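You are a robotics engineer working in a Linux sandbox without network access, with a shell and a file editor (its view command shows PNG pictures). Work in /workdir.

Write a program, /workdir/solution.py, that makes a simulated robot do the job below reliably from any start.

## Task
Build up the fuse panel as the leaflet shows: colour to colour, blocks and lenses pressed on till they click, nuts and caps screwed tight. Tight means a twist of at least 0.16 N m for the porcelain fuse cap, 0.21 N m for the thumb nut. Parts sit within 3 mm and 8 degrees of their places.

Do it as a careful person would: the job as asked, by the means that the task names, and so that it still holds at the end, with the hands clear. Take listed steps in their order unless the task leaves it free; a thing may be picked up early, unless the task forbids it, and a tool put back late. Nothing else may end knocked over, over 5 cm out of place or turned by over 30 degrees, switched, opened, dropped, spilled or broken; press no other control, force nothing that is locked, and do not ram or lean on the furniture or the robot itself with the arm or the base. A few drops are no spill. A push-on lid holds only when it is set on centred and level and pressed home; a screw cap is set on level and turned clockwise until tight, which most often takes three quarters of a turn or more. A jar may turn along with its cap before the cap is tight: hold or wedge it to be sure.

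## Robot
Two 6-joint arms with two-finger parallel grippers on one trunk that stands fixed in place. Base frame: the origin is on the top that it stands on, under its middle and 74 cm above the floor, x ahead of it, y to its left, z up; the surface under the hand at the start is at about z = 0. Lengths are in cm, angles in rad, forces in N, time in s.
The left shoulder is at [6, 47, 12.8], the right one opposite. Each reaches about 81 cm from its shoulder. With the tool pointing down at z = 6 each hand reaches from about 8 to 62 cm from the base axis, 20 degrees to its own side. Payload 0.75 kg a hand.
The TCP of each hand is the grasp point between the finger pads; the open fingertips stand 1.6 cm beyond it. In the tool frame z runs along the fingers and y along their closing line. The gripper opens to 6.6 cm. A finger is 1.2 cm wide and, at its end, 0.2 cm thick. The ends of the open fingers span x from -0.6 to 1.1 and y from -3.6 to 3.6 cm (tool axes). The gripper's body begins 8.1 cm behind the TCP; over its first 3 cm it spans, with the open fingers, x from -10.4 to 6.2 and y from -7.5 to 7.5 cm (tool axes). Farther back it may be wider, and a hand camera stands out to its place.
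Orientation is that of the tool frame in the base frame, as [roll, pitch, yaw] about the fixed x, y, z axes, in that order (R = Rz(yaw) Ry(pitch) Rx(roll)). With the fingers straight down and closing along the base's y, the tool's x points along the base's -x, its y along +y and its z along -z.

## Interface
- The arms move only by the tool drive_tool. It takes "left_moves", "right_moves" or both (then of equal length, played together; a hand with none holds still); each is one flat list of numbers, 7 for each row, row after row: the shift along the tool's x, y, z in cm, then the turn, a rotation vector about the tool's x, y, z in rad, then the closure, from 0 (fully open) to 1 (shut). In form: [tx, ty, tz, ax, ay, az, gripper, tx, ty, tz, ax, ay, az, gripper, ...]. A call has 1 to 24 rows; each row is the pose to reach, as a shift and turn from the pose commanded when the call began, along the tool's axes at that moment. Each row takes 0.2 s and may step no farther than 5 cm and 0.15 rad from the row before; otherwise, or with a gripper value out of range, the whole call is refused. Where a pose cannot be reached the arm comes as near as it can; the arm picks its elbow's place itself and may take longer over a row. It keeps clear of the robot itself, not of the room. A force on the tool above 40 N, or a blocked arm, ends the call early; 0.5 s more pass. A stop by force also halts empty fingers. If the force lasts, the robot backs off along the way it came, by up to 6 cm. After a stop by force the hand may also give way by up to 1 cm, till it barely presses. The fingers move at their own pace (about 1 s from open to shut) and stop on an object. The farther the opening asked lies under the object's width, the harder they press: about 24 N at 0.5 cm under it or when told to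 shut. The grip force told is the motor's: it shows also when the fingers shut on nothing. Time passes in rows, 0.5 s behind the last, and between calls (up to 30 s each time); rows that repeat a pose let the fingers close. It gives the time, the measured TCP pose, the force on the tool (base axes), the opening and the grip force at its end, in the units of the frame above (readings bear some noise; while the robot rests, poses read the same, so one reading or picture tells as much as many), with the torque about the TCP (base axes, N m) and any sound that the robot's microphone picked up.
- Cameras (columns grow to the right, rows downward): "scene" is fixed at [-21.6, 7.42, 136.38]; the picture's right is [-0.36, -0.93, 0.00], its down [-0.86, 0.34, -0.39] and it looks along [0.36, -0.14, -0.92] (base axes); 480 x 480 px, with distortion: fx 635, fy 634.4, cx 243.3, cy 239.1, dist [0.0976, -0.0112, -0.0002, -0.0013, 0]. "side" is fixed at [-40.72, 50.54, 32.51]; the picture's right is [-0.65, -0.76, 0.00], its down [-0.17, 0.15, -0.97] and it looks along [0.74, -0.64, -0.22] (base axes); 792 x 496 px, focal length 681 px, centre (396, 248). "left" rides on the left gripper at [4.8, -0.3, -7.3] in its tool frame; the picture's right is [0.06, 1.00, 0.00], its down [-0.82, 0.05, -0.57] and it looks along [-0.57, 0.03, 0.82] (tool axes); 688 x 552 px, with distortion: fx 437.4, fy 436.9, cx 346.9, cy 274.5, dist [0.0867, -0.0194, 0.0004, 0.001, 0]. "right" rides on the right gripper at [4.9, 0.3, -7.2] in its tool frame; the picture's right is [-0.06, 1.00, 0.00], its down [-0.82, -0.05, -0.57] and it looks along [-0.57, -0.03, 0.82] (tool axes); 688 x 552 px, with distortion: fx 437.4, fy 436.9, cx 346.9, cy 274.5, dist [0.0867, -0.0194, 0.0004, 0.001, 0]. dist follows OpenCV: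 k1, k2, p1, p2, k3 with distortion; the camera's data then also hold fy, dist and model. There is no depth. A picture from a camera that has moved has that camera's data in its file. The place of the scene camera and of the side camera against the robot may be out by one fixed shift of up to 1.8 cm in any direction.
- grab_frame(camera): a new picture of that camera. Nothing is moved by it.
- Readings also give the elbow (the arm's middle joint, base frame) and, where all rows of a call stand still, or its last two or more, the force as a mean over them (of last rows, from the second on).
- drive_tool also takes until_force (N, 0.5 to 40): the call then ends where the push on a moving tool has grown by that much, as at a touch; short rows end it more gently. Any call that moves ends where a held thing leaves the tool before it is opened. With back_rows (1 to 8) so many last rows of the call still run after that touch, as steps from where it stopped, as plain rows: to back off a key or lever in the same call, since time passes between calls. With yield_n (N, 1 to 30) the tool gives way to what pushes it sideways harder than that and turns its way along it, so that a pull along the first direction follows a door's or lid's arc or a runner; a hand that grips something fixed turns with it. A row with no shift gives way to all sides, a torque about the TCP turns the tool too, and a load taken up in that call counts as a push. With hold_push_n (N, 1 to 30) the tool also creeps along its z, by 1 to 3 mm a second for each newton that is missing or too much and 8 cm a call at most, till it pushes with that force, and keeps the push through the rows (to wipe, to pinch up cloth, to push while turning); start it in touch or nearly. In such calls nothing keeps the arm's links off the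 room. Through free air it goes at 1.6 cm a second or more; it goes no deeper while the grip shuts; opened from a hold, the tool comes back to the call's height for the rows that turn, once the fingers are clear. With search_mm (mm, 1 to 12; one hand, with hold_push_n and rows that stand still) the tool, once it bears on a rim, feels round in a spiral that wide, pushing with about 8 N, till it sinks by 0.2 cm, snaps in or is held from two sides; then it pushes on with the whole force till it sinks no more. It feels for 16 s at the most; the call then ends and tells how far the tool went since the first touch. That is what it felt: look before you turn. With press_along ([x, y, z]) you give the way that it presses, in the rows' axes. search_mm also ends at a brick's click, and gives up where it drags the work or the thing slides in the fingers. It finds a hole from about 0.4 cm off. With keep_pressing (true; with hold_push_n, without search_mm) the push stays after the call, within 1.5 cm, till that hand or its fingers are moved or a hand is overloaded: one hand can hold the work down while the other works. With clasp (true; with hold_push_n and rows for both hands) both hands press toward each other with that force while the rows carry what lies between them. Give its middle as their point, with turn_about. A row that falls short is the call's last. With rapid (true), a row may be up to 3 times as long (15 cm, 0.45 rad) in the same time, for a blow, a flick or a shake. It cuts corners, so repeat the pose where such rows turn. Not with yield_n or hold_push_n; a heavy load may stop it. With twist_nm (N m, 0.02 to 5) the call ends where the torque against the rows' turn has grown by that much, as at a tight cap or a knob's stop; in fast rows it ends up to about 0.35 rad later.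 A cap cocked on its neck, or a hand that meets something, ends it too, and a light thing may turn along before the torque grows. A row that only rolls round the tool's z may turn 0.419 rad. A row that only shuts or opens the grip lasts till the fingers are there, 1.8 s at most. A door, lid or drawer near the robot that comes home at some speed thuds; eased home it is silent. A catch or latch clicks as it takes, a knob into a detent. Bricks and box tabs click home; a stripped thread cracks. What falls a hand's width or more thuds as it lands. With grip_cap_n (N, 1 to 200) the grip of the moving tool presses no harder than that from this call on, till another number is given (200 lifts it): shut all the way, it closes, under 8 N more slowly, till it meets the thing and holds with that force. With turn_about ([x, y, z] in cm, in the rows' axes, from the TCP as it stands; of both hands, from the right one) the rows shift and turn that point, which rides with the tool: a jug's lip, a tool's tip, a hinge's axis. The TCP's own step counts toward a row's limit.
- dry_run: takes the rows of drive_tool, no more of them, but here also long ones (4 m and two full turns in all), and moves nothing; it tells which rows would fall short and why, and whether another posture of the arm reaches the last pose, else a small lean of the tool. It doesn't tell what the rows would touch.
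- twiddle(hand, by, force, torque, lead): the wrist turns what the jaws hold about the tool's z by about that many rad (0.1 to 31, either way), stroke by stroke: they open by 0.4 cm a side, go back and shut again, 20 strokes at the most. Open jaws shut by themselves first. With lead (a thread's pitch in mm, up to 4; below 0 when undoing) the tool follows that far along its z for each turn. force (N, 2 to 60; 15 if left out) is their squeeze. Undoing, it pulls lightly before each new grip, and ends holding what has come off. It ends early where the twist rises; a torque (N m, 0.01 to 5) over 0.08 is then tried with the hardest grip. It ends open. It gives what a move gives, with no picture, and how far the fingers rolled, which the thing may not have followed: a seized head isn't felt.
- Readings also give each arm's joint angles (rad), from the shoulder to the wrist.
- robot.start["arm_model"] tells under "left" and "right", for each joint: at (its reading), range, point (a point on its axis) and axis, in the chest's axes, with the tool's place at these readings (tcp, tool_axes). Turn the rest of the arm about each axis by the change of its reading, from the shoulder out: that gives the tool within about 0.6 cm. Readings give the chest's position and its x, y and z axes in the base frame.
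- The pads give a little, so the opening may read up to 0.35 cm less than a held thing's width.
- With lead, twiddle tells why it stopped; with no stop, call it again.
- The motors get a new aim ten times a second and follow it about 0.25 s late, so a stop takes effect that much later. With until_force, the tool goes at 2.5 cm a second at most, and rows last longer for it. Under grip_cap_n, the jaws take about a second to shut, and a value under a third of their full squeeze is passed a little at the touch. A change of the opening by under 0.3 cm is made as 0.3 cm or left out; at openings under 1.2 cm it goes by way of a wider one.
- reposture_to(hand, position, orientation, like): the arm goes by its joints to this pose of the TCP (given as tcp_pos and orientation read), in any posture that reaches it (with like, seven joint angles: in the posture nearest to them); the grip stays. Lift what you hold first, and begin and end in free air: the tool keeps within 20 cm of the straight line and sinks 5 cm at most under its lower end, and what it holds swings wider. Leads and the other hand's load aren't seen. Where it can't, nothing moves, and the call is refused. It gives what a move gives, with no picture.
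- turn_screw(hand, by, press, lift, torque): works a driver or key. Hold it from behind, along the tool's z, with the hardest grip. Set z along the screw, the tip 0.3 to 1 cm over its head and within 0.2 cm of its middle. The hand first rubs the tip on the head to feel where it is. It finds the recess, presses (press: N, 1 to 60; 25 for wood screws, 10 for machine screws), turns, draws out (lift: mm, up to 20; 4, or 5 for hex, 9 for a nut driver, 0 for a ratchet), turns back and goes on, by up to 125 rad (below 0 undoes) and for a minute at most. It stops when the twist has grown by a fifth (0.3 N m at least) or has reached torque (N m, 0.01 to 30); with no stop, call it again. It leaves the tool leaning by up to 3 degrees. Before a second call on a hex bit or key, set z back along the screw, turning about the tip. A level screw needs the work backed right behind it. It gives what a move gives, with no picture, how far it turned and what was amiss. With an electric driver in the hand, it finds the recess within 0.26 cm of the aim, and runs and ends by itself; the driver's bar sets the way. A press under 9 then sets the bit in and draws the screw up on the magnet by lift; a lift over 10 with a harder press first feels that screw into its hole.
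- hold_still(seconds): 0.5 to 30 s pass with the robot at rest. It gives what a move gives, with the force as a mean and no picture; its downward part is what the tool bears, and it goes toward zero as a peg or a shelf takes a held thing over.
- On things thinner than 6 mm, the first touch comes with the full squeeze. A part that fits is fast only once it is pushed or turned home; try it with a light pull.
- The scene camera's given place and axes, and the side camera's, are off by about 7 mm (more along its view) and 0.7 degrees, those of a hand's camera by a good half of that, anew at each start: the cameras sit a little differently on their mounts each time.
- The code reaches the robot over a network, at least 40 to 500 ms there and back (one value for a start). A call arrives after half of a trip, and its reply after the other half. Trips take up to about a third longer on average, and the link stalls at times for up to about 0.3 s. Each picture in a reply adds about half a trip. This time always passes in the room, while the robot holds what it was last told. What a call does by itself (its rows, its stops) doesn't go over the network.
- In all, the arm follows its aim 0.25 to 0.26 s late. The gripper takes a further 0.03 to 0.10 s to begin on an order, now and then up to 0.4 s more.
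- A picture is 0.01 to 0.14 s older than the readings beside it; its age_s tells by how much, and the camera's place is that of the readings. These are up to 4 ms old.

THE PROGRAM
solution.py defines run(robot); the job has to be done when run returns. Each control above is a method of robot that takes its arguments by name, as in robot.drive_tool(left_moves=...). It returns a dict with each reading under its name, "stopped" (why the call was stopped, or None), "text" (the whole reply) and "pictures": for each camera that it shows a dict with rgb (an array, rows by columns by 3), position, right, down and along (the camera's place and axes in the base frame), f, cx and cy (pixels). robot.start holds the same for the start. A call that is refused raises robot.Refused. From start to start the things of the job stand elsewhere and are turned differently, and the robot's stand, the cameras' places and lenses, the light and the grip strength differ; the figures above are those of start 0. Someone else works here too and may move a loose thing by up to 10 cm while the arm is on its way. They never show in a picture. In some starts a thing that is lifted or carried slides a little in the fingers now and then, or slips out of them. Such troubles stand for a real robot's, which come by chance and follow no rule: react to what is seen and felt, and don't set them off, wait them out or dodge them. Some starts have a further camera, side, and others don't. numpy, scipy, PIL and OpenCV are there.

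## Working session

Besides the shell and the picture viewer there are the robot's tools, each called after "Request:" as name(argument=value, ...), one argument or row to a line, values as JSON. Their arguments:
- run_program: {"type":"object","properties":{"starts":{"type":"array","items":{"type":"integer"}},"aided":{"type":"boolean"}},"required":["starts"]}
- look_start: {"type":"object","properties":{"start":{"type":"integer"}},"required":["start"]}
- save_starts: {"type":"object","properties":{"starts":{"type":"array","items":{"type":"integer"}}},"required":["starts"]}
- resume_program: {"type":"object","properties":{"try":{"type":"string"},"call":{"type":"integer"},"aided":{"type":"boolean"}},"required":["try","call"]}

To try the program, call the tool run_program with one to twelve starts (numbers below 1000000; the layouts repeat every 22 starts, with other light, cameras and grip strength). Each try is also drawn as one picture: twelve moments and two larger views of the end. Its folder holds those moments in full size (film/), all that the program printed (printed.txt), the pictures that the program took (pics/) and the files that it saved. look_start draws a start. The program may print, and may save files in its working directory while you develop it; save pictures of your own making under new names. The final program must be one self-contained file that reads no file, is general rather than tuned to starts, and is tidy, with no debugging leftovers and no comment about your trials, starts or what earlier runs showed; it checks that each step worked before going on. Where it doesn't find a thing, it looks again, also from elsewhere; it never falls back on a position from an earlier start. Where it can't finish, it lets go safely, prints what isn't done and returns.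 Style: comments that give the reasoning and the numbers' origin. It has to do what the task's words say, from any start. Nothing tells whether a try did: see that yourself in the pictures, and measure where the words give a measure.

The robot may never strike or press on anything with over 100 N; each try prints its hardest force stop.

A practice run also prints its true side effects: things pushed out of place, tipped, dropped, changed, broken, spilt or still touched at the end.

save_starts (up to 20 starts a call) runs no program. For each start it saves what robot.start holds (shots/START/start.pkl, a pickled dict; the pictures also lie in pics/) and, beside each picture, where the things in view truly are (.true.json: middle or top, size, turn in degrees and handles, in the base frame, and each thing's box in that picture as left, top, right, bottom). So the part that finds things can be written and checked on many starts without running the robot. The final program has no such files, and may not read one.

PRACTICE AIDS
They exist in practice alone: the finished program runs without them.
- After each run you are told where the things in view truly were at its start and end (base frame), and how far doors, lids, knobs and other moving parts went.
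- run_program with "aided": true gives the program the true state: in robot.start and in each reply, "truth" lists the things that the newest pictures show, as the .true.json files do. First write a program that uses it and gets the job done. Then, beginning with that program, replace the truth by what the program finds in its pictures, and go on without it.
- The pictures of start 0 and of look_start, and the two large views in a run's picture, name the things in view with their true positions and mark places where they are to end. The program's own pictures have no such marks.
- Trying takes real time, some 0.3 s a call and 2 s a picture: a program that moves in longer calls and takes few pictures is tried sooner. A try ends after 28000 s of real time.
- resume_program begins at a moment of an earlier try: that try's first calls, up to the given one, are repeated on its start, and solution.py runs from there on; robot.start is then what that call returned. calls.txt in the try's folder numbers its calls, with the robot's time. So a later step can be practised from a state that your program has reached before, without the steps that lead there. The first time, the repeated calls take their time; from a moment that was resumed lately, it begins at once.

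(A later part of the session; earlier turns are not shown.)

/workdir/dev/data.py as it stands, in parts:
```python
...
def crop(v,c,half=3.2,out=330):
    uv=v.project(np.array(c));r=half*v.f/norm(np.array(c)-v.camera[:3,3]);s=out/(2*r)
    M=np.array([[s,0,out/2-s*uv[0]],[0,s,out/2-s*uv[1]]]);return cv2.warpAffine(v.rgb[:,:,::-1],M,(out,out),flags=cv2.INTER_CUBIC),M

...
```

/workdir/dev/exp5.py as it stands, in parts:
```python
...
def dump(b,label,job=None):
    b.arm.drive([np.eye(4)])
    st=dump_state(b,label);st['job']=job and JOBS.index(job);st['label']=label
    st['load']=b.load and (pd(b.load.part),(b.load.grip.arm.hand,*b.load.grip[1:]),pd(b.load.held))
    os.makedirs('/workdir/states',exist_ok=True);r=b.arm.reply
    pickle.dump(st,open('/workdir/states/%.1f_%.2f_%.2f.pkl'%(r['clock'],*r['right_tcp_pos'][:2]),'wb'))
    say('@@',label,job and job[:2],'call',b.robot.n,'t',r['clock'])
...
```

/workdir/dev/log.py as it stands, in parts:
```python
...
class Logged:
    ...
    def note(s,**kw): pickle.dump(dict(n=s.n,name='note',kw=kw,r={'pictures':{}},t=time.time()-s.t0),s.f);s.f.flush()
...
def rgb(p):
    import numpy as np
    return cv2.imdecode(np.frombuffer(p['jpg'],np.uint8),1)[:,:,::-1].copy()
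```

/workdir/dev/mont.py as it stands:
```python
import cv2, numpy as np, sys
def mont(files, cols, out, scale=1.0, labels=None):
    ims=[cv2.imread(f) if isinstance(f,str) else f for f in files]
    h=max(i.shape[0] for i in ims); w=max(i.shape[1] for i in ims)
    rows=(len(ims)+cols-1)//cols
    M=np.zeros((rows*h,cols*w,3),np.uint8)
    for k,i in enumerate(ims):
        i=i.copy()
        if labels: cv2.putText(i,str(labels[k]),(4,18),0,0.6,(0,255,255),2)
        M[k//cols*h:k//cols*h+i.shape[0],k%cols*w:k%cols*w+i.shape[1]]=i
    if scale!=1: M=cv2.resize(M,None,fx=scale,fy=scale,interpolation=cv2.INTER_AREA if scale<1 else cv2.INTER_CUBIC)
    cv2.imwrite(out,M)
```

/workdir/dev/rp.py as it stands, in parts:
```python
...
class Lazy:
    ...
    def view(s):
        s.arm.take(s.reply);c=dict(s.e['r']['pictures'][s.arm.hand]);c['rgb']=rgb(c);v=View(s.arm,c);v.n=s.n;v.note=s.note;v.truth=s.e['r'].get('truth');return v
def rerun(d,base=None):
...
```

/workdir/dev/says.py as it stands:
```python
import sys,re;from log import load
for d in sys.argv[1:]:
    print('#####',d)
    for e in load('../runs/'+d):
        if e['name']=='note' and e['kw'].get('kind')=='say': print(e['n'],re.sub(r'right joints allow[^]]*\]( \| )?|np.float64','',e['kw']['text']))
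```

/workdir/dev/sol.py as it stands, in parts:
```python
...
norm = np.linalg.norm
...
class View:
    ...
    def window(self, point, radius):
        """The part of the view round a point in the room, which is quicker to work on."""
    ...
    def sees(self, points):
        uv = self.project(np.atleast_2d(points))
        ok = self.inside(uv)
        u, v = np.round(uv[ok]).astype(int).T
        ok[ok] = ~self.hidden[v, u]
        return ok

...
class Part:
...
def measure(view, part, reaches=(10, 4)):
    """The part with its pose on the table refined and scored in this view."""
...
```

View /workdir/v/st1.png

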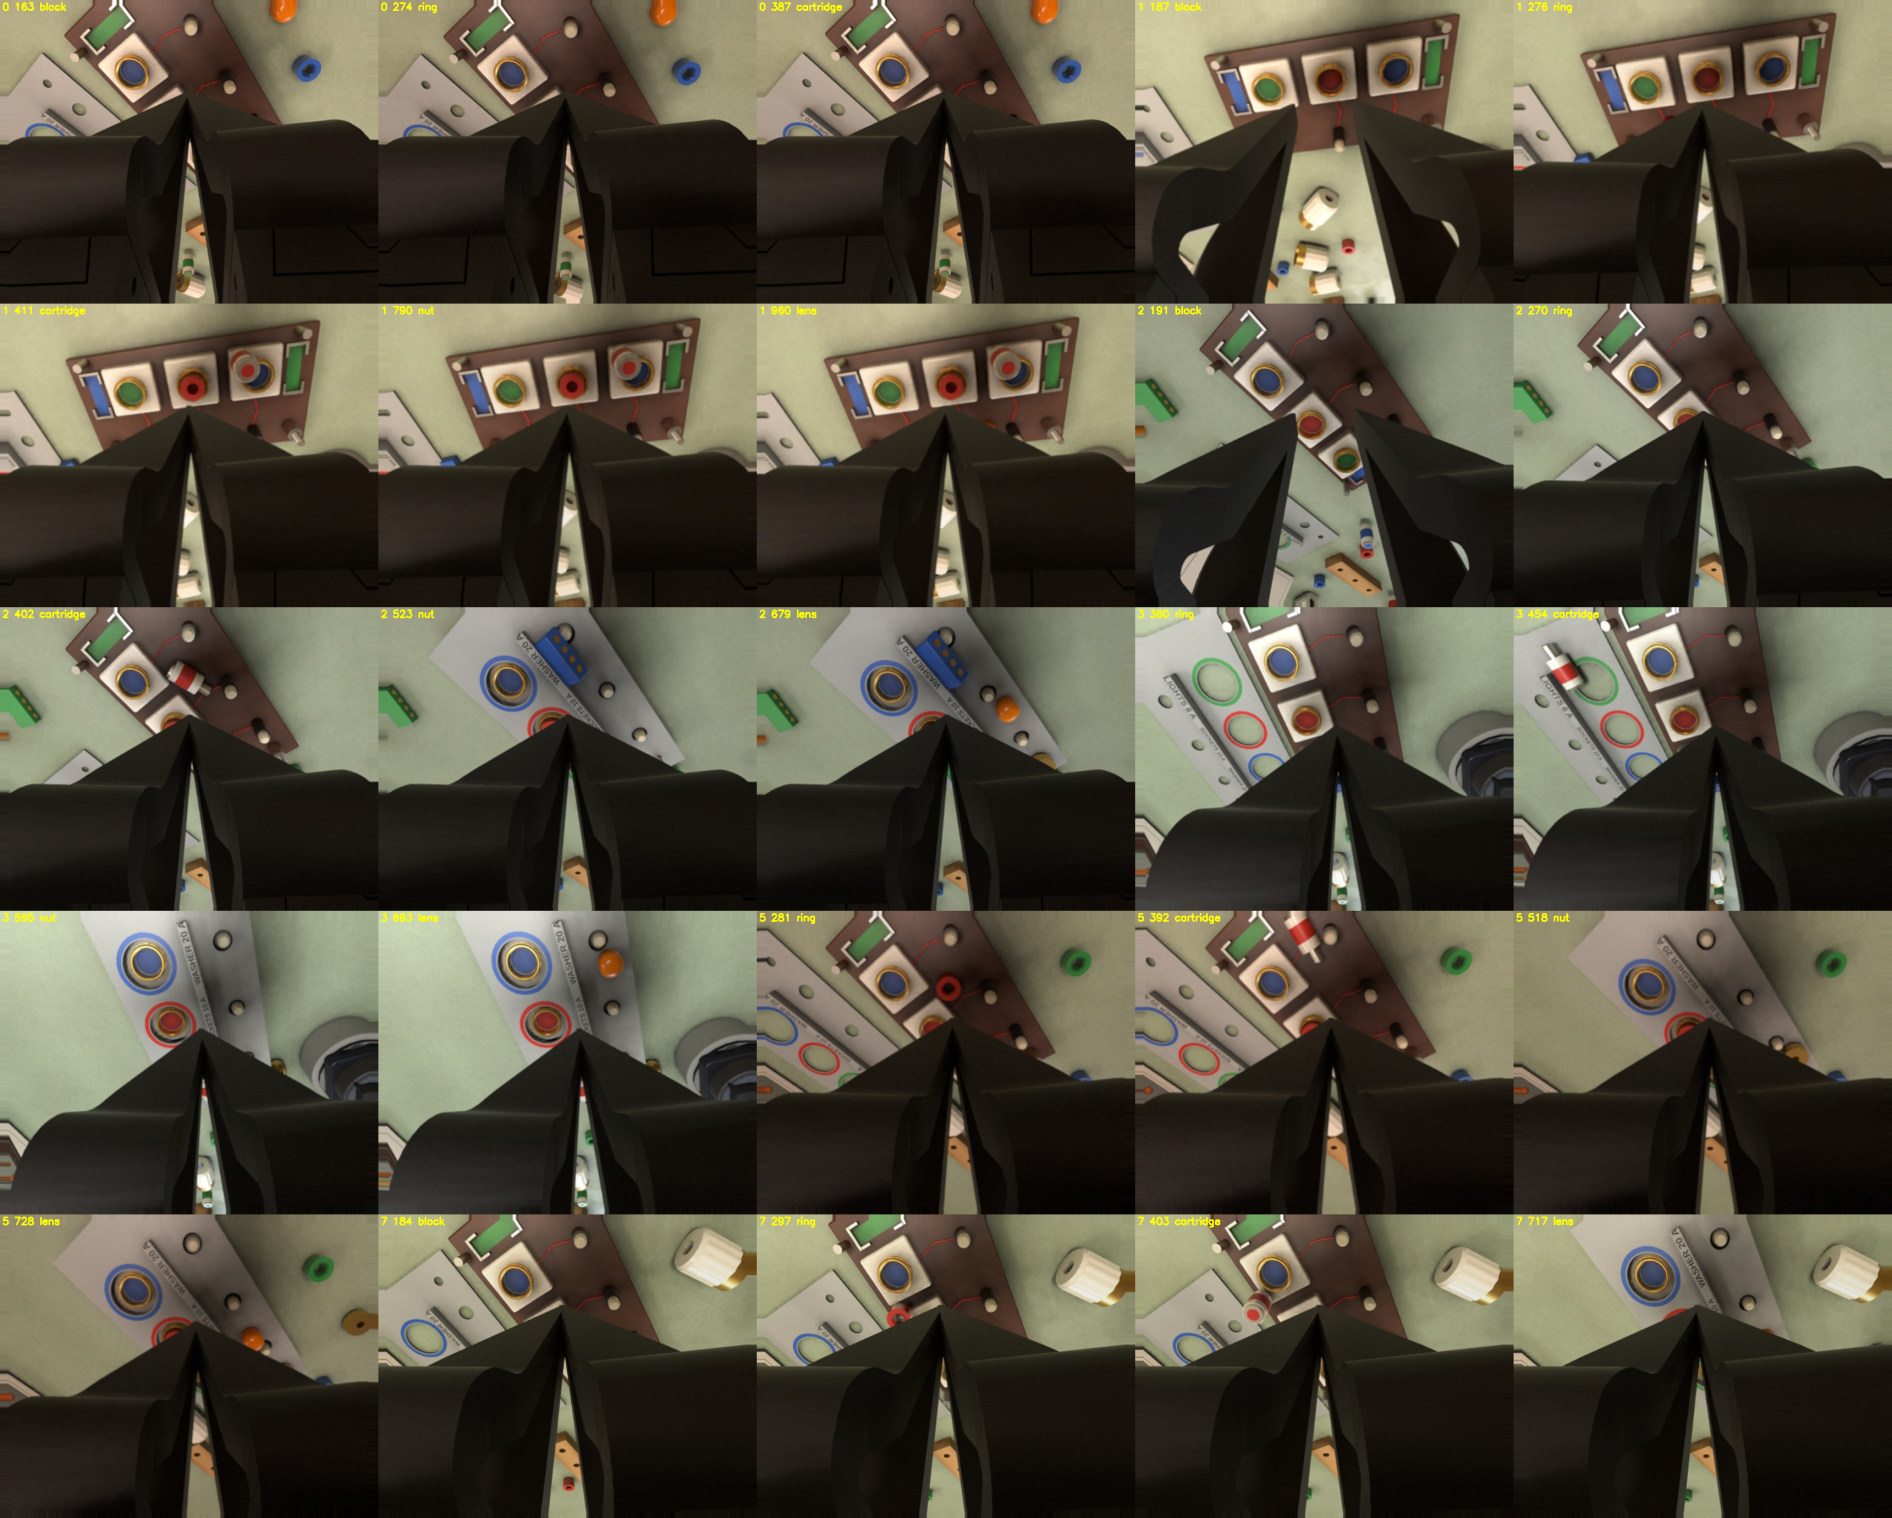

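```bash
cd /workdir/dev; f(){ python3 says.py 015_start$1 | awk -v a=$2 -v b=$3 '$1>=a && $1<=b' | sed "s/array//g; s/\['.*'\]$//" | cut -c1-200; echo; }; f 1 147 170; f 2 147 175; f 0 431 460; f 3 268 342; f 7 184 218; f 1 603 690
```

```text
147 DROPPED block ((-11.0), (5.0)) truth ([(([-18.75,  -8.48]), 77, [0.0, 1.9])], [14.9, -18.2], 168.0)
147 TROUBLE staged 
148  search block blue [ 24.88 -24.92]
154  empty_hands lost False
159  seated block [ 0.01  0.   -2.44] tilt 0.5 q 0.41 True truth ([], [14.9, -18.2], 168.0)
163  seated block [ 0.06 -0.03 -0.27] tilt 0.3 q 0.29 True truth ([], [14.9, -18.2], 168.0)
163  take_again block
165    slide 0.50 {'until_force': 14} tips [-11.07   2.76   1.56] tilt 0.4 q6 2.662 F [0.9, -0.4, 3.2] tw 0.010 w 2.38/0 
166    slide 0.25 {'until_force': 14} tips [-11.15   2.73   1.44] tilt 0.7 q6 2.665 F [0.3, 1.2, 1.3] tw 0.031 w 2.40/0 STOP 3 force
166 TROUBLE something is in the way of the right hand 
166  empty_hands lost False

147 DROPPED block ((-7.677706848748093), (5.0)) truth ([(([-2.95, 18.71]), 90, [0.4, 1.9]), (([13.26, 15.85]), 90, [0.0, 1.5])], [23.0, -22.9], -88.0)
147 TROUBLE staged 
148  search block blue [ 27.81 -15.31]
160  empty_hands lost True
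165  seated block [ 0.01 -0.01 -2.47] tilt 0.4 q 0.43 True truth ([], [23.0, -22.9], -88.0)
169  seated block [ 0.01 -0.06 -0.11] tilt 0.6 q 0.30 True truth ([], [23.0, -22.9], -88.0)
169  take_again block
171    slide 0.50 {'until_force': 14} tips [-11.16   2.95   1.72] tilt 1.0 q6 1.049 F [-1.0, 1.9, 4.9] tw -0.028 w 2.39/0 
172    slide 0.25 {'until_force': 14} tips [-11.23   2.98   1.54] tilt 1.2 q6 1.059 F [0.7, -0.9, -0.8] tw 0.007 w 2.37/0 STOP 2 force
172 TROUBLE something is in the way of the right hand 
172  empty_hands lost False

431  stray ('red ring', ([-0.27,  2.45,  2.72]), ([-0., -0.,  1.]), '0.37') truth ([(([-7.15,  9.02]), 89, [-0.1, 2.9])], [28.4, -14.6], -94.0)
431 TROUBLE the red ring lies on the panel, out of reach 
431 FAILED Job(kind='cartridge', colour='red', place=(0.0, 3.0)) the red ring lies on the panel, out of reach
431  empty_hands lost False
432 @@ job ('cover', 'grey') call 432 t 850.8
432  choose grey cover cost 0.1 right tilt 0 None
434  inspect right grey cover [ 45.41 -15.44  -0.  ] 0.91 -> (([ 0.33, -0.07,  0.05]), '0.80 up 1.0')
435 TROUBLE something is in the way of the right hand 
435  empty_hands lost False
440  seated cover [-0.03  0.07  0.17] tilt 4.3 q 0.21 True truth ([], [28.4, -14.6], -94.0)
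444  seated cover [ 0.05 -0.02  0.22] tilt 3.1 q 0.12 True truth ([], [28.4, -14.6], -94.0)
444  choose grey cover cost 0.2 right tilt 0 None
446  inspect right grey cover [ 45.74 -15.51   0.05] 0.80 -> (([ 0.07,  0.08, -0.  ]), '0.79 up 1.0')
452  refit [0.47 1.18 2.03] [ 1.44 -0.43 -0.25] 0.79 w 0.88
452  picked grey cover True
453 @@ install ('cover', 'grey') call 453 t 887.5
455  refit [0.47 1.18 2.03] [-0.07  0.06  0.01] 0.78 w 0.88
455  aim [ 0.11  0.33  0.18 -0.06  0.12 -0.28] 0.81 135
456    slide 0.30 {'until_force': 12} part [ 0.14 -0.22  6.42] tilt 0.1 q6 2.531 F [-3.1, -2.4, -1.9] tw -0.074 w 0.88/24 
457    slide  part [-0.23  0.04  6.16] tilt 0.1 q6 2.531 F [-0.4, -0.5, -2.9] tw -0.028 w 0.88/24 
458    slide  part [-0.22  0.05  6.16] tilt 0.1 q6 2.531 F [0.1, 2.4, -2.4] tw -0.077 w 0.88/24 

270  empty_hands lost False
275  seated ring [ 0.    0.02 -0.14] tilt 0.3 q 0.12 True truth ([], [16.0, -12.3], -91.0)
278  seated ring [ 0.   -0.01 -0.07] tilt 0.1 q 0.14 True truth ([], [16.0, -12.3], -91.0)
281  seated ring [-0.   -0.   -0.05] tilt 0.2 q 0.15 True truth ([], [16.0, -12.3], -91.0)
281  choose red ring cost 4.7 right tilt 40 [ 40.  -32.5   1. ]
284  choose red ring cost 4.7 right tilt 40 [ 40.  -32.5   1. ]
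286  choose red ring cost 4.7 right tilt 40 [ 40.  -32.5   1. ]
288  inspect right red ring [ 30.7  -24.49   1.24] 0.72 -> (([-0.38, -0.15,  0.  ]), '0.77 up -0.0')
288  picked red ring False
288  choose red ring cost 7.3 right tilt 40 [ 40.  -32.5   1. ]
290  choose red ring cost 7.3 right tilt 40 [ 40.  -32.5   1. ]
293  inspect right red ring [ 30.32 -24.64   1.24] 0.77 -> (([ 0.39,  0.18, -0.  ]), '0.75 up -0.0')
293  picked red ring False
293  choose red ring cost 6.4 right tilt 45 [ 40. -35.   1.]
296  choose red ring cost 6.4 right tilt 45 [ 40. -35.   1.]
299  inspect right red ring [ 30.71 -24.46   1.23] 0.75 -> (([-1.11, -0.45,  0.03]), '0.76 up 0.0')
299  picked red ring False
299  choose red ring cost 10.2 right tilt 12 [ 55.   -45.     1.24]
302  choose red ring cost 10.2 right tilt 12 [ 55.   -45.     1.24]
304  inspect right red ring [ 29.59 -24.91   1.26] 0.76 -> (([ 0.89,  0.13, -0.02]), '0.78 up -0.0')
310  refit [0.46 0.97 0.51] [ 1.34 -2.17  0.03] 0.54 w 1.75
310  picked red ring True
312  refit [0.47 0.92 0.5 ] [ 0.12 -0.16 -0.14] 0.63 w 1.75
317  inspect right red ring [ 54.83 -44.92   1.24] 0.76 -> (([ 1.01,  1.23, -0.  ]), '0.76 up -0.0')
317  choose red ring cost 9.4 right tilt 0 [ 55.   -45.     1.24]
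321  inspect right red ring [ 55.85 -43.69   1.24] 0.76 -> None
321  search ring red [ 55.85 -43.69]
328  picked red ring False
328  choose red ring cost 10.4 right tilt 12 [ 55.   -42.5    1.24]
330  inspect right red ring [ 55.72 -44.16   1.24] 0.82 -> (([0.05, 0.01, 0.  ]), '0.81 up -0.0')
334 TROUBLE a part slipped out of the right hand 
335  search ring red [ 56.02 -43.76]
339  empty_hands lost False

184  stray ('blue ring', ([6.6 , 2.62, 3.06]), ([0., 0., 1.]), '0.51') truth ([(([-9.49, -2.27]), 90, [1.5, 3.0])], [23.5, -10.6], -88.0)
187    slide 0.30 {'until_force': 10} tips [6.47 2.93 3.46] tilt 0.6 q6 0.724 F [0.7, 0.1, 1.3] tw 0.030 w 4.27/0 
188    set_opening 0.00  tips [6.45 2.93 3.46] tilt 0.7 q6 0.724 F [0.9, 0.9, 2.8] tw 0.059 w 3.19/32 
189    slide 0.30 {'until_force': 12} part [6.83 2.12 2.11] tilt 1.1 q6 0.723 F [-0.3, -0.4, 2.7] tw -0.033 w 3.19/33 STOP 2 force
190    set_opening 2.29  tips [6.75 2.48 3.5 ] tilt 1.1 q6 0.723 F [-0.5, 0.2, 2.6] tw 0.027 w 3.19/33 
190 TROUBLE the blue ring is stuck on the panel 
190  empty_hands lost False
191 TROUBLE a part slipped out of the right hand 
191  empty_hands lost False
196  seated block [-0.08 -0.05 -0.07] tilt 0.9 q 0.27 True truth ([], [22.9, -11.1], -89.0)
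200  seated block [ 0.02  0.   -0.25] tilt 0.2 q 0.26 True truth ([], [22.9, -11.1], -89.0)
200  salvage block
210  stray ('blue ring', ([6.58, 2.61, 3.09]), ([-0.,  0.,  1.]), '0.51') truth ([(([-9.64, -1.93]), 90, [1.5, 3.0])], [22.9, -11.1], -89.0)
212    slide 0.30 {'until_force': 10} tips [6.73 2.23 3.47] tilt 0.4 q6 -2.388 F [-0.2, -0.1, -0.5] tw 0.020 w 4.23/0 
213    set_opening 0.00  tips [6.63 2.22 3.47] tilt 0.4 q6 -2.388 F [0.7, -0.1, 1.5] tw 0.058 w 3.19/34 
214    slide 0.30 {'until_force': 12} part [6.83 2.24 2.11] tilt 1.2 q6 -2.386 F [-1.0, -0.6, 6.3] tw -0.092 w 3.19/33 STOP 2 force
215    set_opening 2.29  tips [6.91 1.89 3.49] tilt 1.3 q6 -2.386 F [0.0, -1.8, -0.3] tw 0.083 w 3.17/33 
215 TROUBLE the blue ring is stuck on the panel 
215 FAILED Job(kind='block', colour='blue', place=(-10.8, 2.6)) the blue ring is stuck on the panel
215  empty_hands lost False
216 @@ job ('ring', 'red') call 216 t 407.6
216  choose red ring cost 6.3 left tilt 12 [17.5  7.5  1. ]
217 TROUBLE a part slipped out of the right hand 
217  empty_hands lost False

603 TROUBLE no red cartridge is to be had 
603 FAILED Job(kind='cartridge', colour='red', place=(0.0, 3.0)) no red cartridge is to be had
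603  empty_hands lost False
604 @@ job ('cover', 'grey') call 604 t 1343.8
604  choose grey cover cost 0.1 right tilt 0 None
608  inspect right grey cover [ 42.78 -14.54   0.02] 0.87 -> (([ 0.07, -0.07,  0.08]), '0.74 up 1.0')
614  refit [ 0.35 -1.2   2.01] [ 0.72 -0.65 -0.2 ] 0.70 w 0.85
614  picked grey cover True
615 @@ install ('cover', 'grey') call 615 t 1367.0
618  refit [ 0.35 -1.2   2.02] [ 0.    0.12 -0.01] 0.74 w 0.85
618  aim [ 0.14 -0.36  0.28  0.11 -0.07  0.14] 0.81 102
619    slide 0.30 {'until_force': 12} part [-0.25 -0.14  6.8 ] tilt 0.8 q6 1.447 F [1.1, 2.0, 6.3] tw 0.028 w 0.90/33 
620    slide  part [-0.29 -0.15  6.66] tilt 0.8 q6 1.447 F [1.0, -0.3, 11.9] tw 0.087 w 0.90/33 
621    slide  part [-0.28 -0.2   6.64] tilt 0.8 q6 1.443 F [2.1, -1.1, 12.0] tw 0.115 w 0.93/33 
622    slide  part [-0.29 -0.27  6.6 ] tilt 0.8 q6 1.449 F [1.6, -2.6, 14.3] tw 0.160 w 0.93/33 
623    slide  part [-0.24 -0.3   6.54] tilt 0.8 q6 1.443 F [2.8, 0.6, 13.1] tw 0.177 w 0.95/33 
624    slide  part [-0.24 -0.27  6.53] tilt 0.8 q6 1.445 F [3.9, 0.2, 13.9] tw 0.182 w 0.95/33 
624    settle 0.05  part [-0.24 -0.27  6.53] tilt 0.8 q6 1.445 F [3.9, 0.2, 13.9] tw 0.182 w 0.95/33 
625    slide 0.20 {'until_force': 8} part [-0.18 -0.56  6.31] tilt 1.1 q6 1.452 F [1.3, -1.0, 3.3] tw -0.072 w 1.05/33 STOP 3 force
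626    press 9.00 {'search_mm': 4} part [-0.15 -0.68  6.54] tilt 1.8 q6 1.471 F [2.2, -2.7, 8.6] tw -0.045 w 0.97/33 the right tool went since the first touch: [-0.04, 0.08, 0.23]
628    slide 0.30  part [-0.19 -0.43  8.94] tilt 1.2 q6 1.473 F [0.6, 0.6, -3.2] tw 0.042 w 0.85/33 
629  refit [ 0.53 -1.21  2.01] [ 1.85 -0.15 13.31] 0.78 w 0.85
629 TROUBLE the panel is not where it was 
633  refit [ 0.52 -1.19  2.  ] [-0.06 -0.12  0.24] 0.88 w 0.85
638  inspect right grey cover [ 42.91 -14.55  -0.27] 0.74 -> (([0.04, 0.07, 0.39]), '0.85 up 1.0')
638  empty_hands lost False
643  seated cover [-0.1  -0.04  0.31] tilt 4.4 q 0.16 False truth ([], [14.8, -18.3], 168.0)
647  seated cover [ 0.08  0.01 -0.06] tilt 0.8 q 0.07 True truth ([], [14.8, -18.3], 168.0)
647  choose grey cover cost 0.1 right tilt 0 None
649  inspect right grey cover [ 42.94 -14.48   0.12] 0.85 -> (([-0.02, -0.02,  0.01]), '0.84 up 1.0')
654  refit [ 0.44 -1.2   2.28] [ 0.22 -0.02  0.  ] 0.68 w 0.85
654  picked grey cover True
655 @@ install ('cover', 'grey') call 655 t 1459.0
656 TROUBLE a part slipped out of the right hand 
657  search cover grey [ 39.56 -13.28]
659  empty_hands lost False
664  seated cover [-0.17 -0.02 -0.18] tilt 0.9 q 0.10 True truth ([], [14.8, -18.3], 168.0)
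668  seated cover [ 0.11  0.   -0.04] tilt 0.6 q 0.07 True truth ([], [14.8, -18.3], 168.0)
668  salvage cover
668  choose grey cover cost 0.1 right tilt 0 None
670  inspect right grey cover [ 42.95 -14.55   0.06] 0.86 -> (([ 0.01, -0.06,  0.06]), '0.84 up 1.0')
678  refit [ 0.4  -1.2   1.97] [ 0.4  -0.57 -0.43] 0.69 w 0.85
678  picked grey cover True
679 @@ install ('cover', 'grey') call 679 t 1503.6
682  refit [ 0.4  -1.2   1.98] [-0.    0.11 -0.01] 0.76 w 0.85
682  aim [ 0.49 -1.09  0.44  0.13 -0.06 -0.14] 0.83 104
683    slide 0.30 {'until_force': 12} part [-0.18 -0.07  7.2 ] tilt 1.0 q6 1.449 F [0.6, -0.4, 2.0] tw 0.049 w 0.88/33 STOP 5 force
684    slide 0.30  part [-0.16  0.06  9.  ] tilt 0.6 q6 1.445 F [-0.2, -1.1, -3.3] tw 0.007 w 0.85/33 
685  refit [ 0.5  -1.21  1.95] [ 0.98 -0.25  8.61] 0.77 w 0.85
685 TROUBLE the panel is not where it was 
689  refit [ 0.51 -1.2   2.53] [0.04 5.81 0.12] 0.70 w 0.85
```

```bash
cd /workdir/dev; cat > st2.py <<'E'
from m4 import *
from mont import mont
ims=[];lab=[]
for d,rng in (('015_start1',(276,335)),('015_start3',(284,332)),('015_start0',(205,232)),('015_start5',(260,310))):
    L,b,V,S=rerun(d)
    for lz in V:
        if rng[0]<=lz.n<=rng[1]:
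            v=lz.view();T=[x for x in L if x['n']<=lz.n and x['r'].get('truth')][-1]['r']['truth']
            for t in T:
                if t['name']=='red gauge ring' and v.sees(np.array(t['centre']))[0] and norm(np.array(t['centre'])-v.camera[:3,3])<24:
                    ims.append(crop(v,t['centre'],2.2,200)[0]);lab.append('%s %d t%d d%d'%(d[9:],lz.n,t['tilt'],norm(np.array(t['centre'])-v.camera[:3,3])))
print(t);mont(ims,9,'../v/st2.png',1,lab);print(len(ims))
E
python3 st2.py; python3 says.py 015_start1 | grep "seated ring" | cut -c1-200
```

```text
{'name': 'porcelain fuse cap', 'centre': [34.1, 8.6, 2.1], 'size': [4.2, 4.2, 5.8], 'yaw': 68.0, 'tilt': 90, 'foot_top_z': [0.0, 4.2]}
29
260  seated ring [-0.03 -0.    0.07] tilt 0.3 q 0.10 True truth ([], [14.9, -18.2], 168.0)
263  seated ring [-0.02  0.05  0.  ] tilt 0.3 q 0.14 True truth ([], [14.9, -18.2], 168.0)
266  seated ring [-0.05 -0.05  0.14] tilt 0.3 q 0.11 True truth ([], [14.9, -18.2], 168.0)
286  seated ring [ 0.   -0.03  0.27] tilt 0.1 q 0.13 False truth ([], [14.9, -18.3], 168.0)
289  seated ring [ 0.03  0.03 -0.06] tilt 0.3 q 0.15 True truth ([], [14.9, -18.3], 168.0)
292  seated ring [-0.05 -0.01 -0.09] tilt 0.5 q 0.16 True truth ([], [14.9, -18.3], 168.0)
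337  seated ring [-0.02 -0.08 -0.37] tilt 1.5 q 0.45 True truth ([(array([ 0.08, -0.02]), 180, [3.1, 4.9])], [14.9, -18.3], 168.0)
340  seated ring [-0.02  0.01 -0.2 ] tilt 1.4 q 0.41 True truth ([(array([ 0.08, -0.02]), 180, [3.1, 4.9])], [14.9, -18.3], 168.0)
343  seated ring [-0.2   0.01 -0.73] tilt 2.1 q 0.43 True truth ([(array([ 0.08, -0.02]), 180, [3.1, 4.9])], [14.9, -18.3], 168.0)
```

View /workdir/v/st2.png

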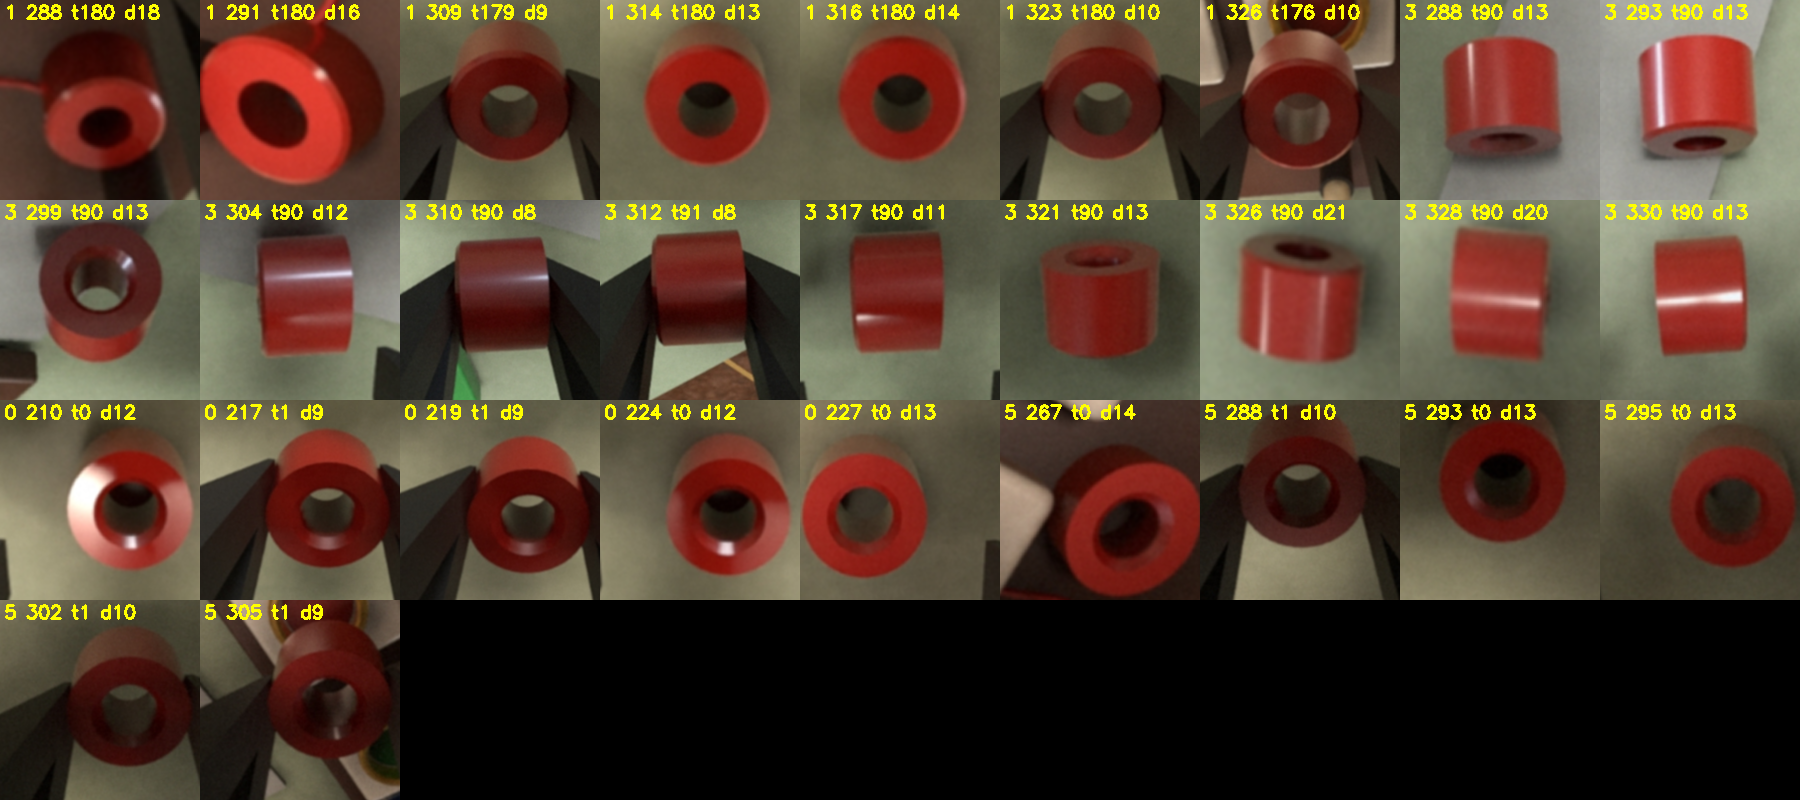

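```bash
cd /workdir/dev; cat > rg1.py <<'E'
from m4 import *
import glob,os
out=[]
for d in sorted(os.path.basename(x) for x in glob.glob('../runs/014_*')+glob.glob('../runs/015_*')+glob.glob('../runs/012_*')):
    L,b,V,S=rerun(d);tr={e['n']:e['r']['truth'] for e in L if e['r'].get('truth')}
    for lz in V:
        if lz.note.get('kind')=='inspect' and lz.note['part']['kind']=='ring':
            v=lz.view();p=Part(**lz.note['part']);m=measure(v,p,(24,10,4))
            if m.score<.6: continue
            T=tr[min(tr,key=lambda n:abs(n-lz.n-.4))];t=[t for t in T if t['name']==p.colour+' gauge ring' and norm(np.array(t['centre'])-m.waist)<2]
            w=v.window(m.waist,3);w.arm=None;w.rgb=w.rgb.copy();w.rim=w.rim.copy();w.hidden=w.hidden.copy();w.known_classes=None;w.truth=w.note=None
            out.append((d,lz.n,dict(w.__dict__),dict(m.__dict__),t[0]['tilt'] if t else None))
pickle.dump(out,open('/tmp/rings.pkl','wb'));print(len(out))
E
time python3 rg1.py
```

```text
201
real	0m11.989s
user	0m10.037s
sys	0m0.832s
```

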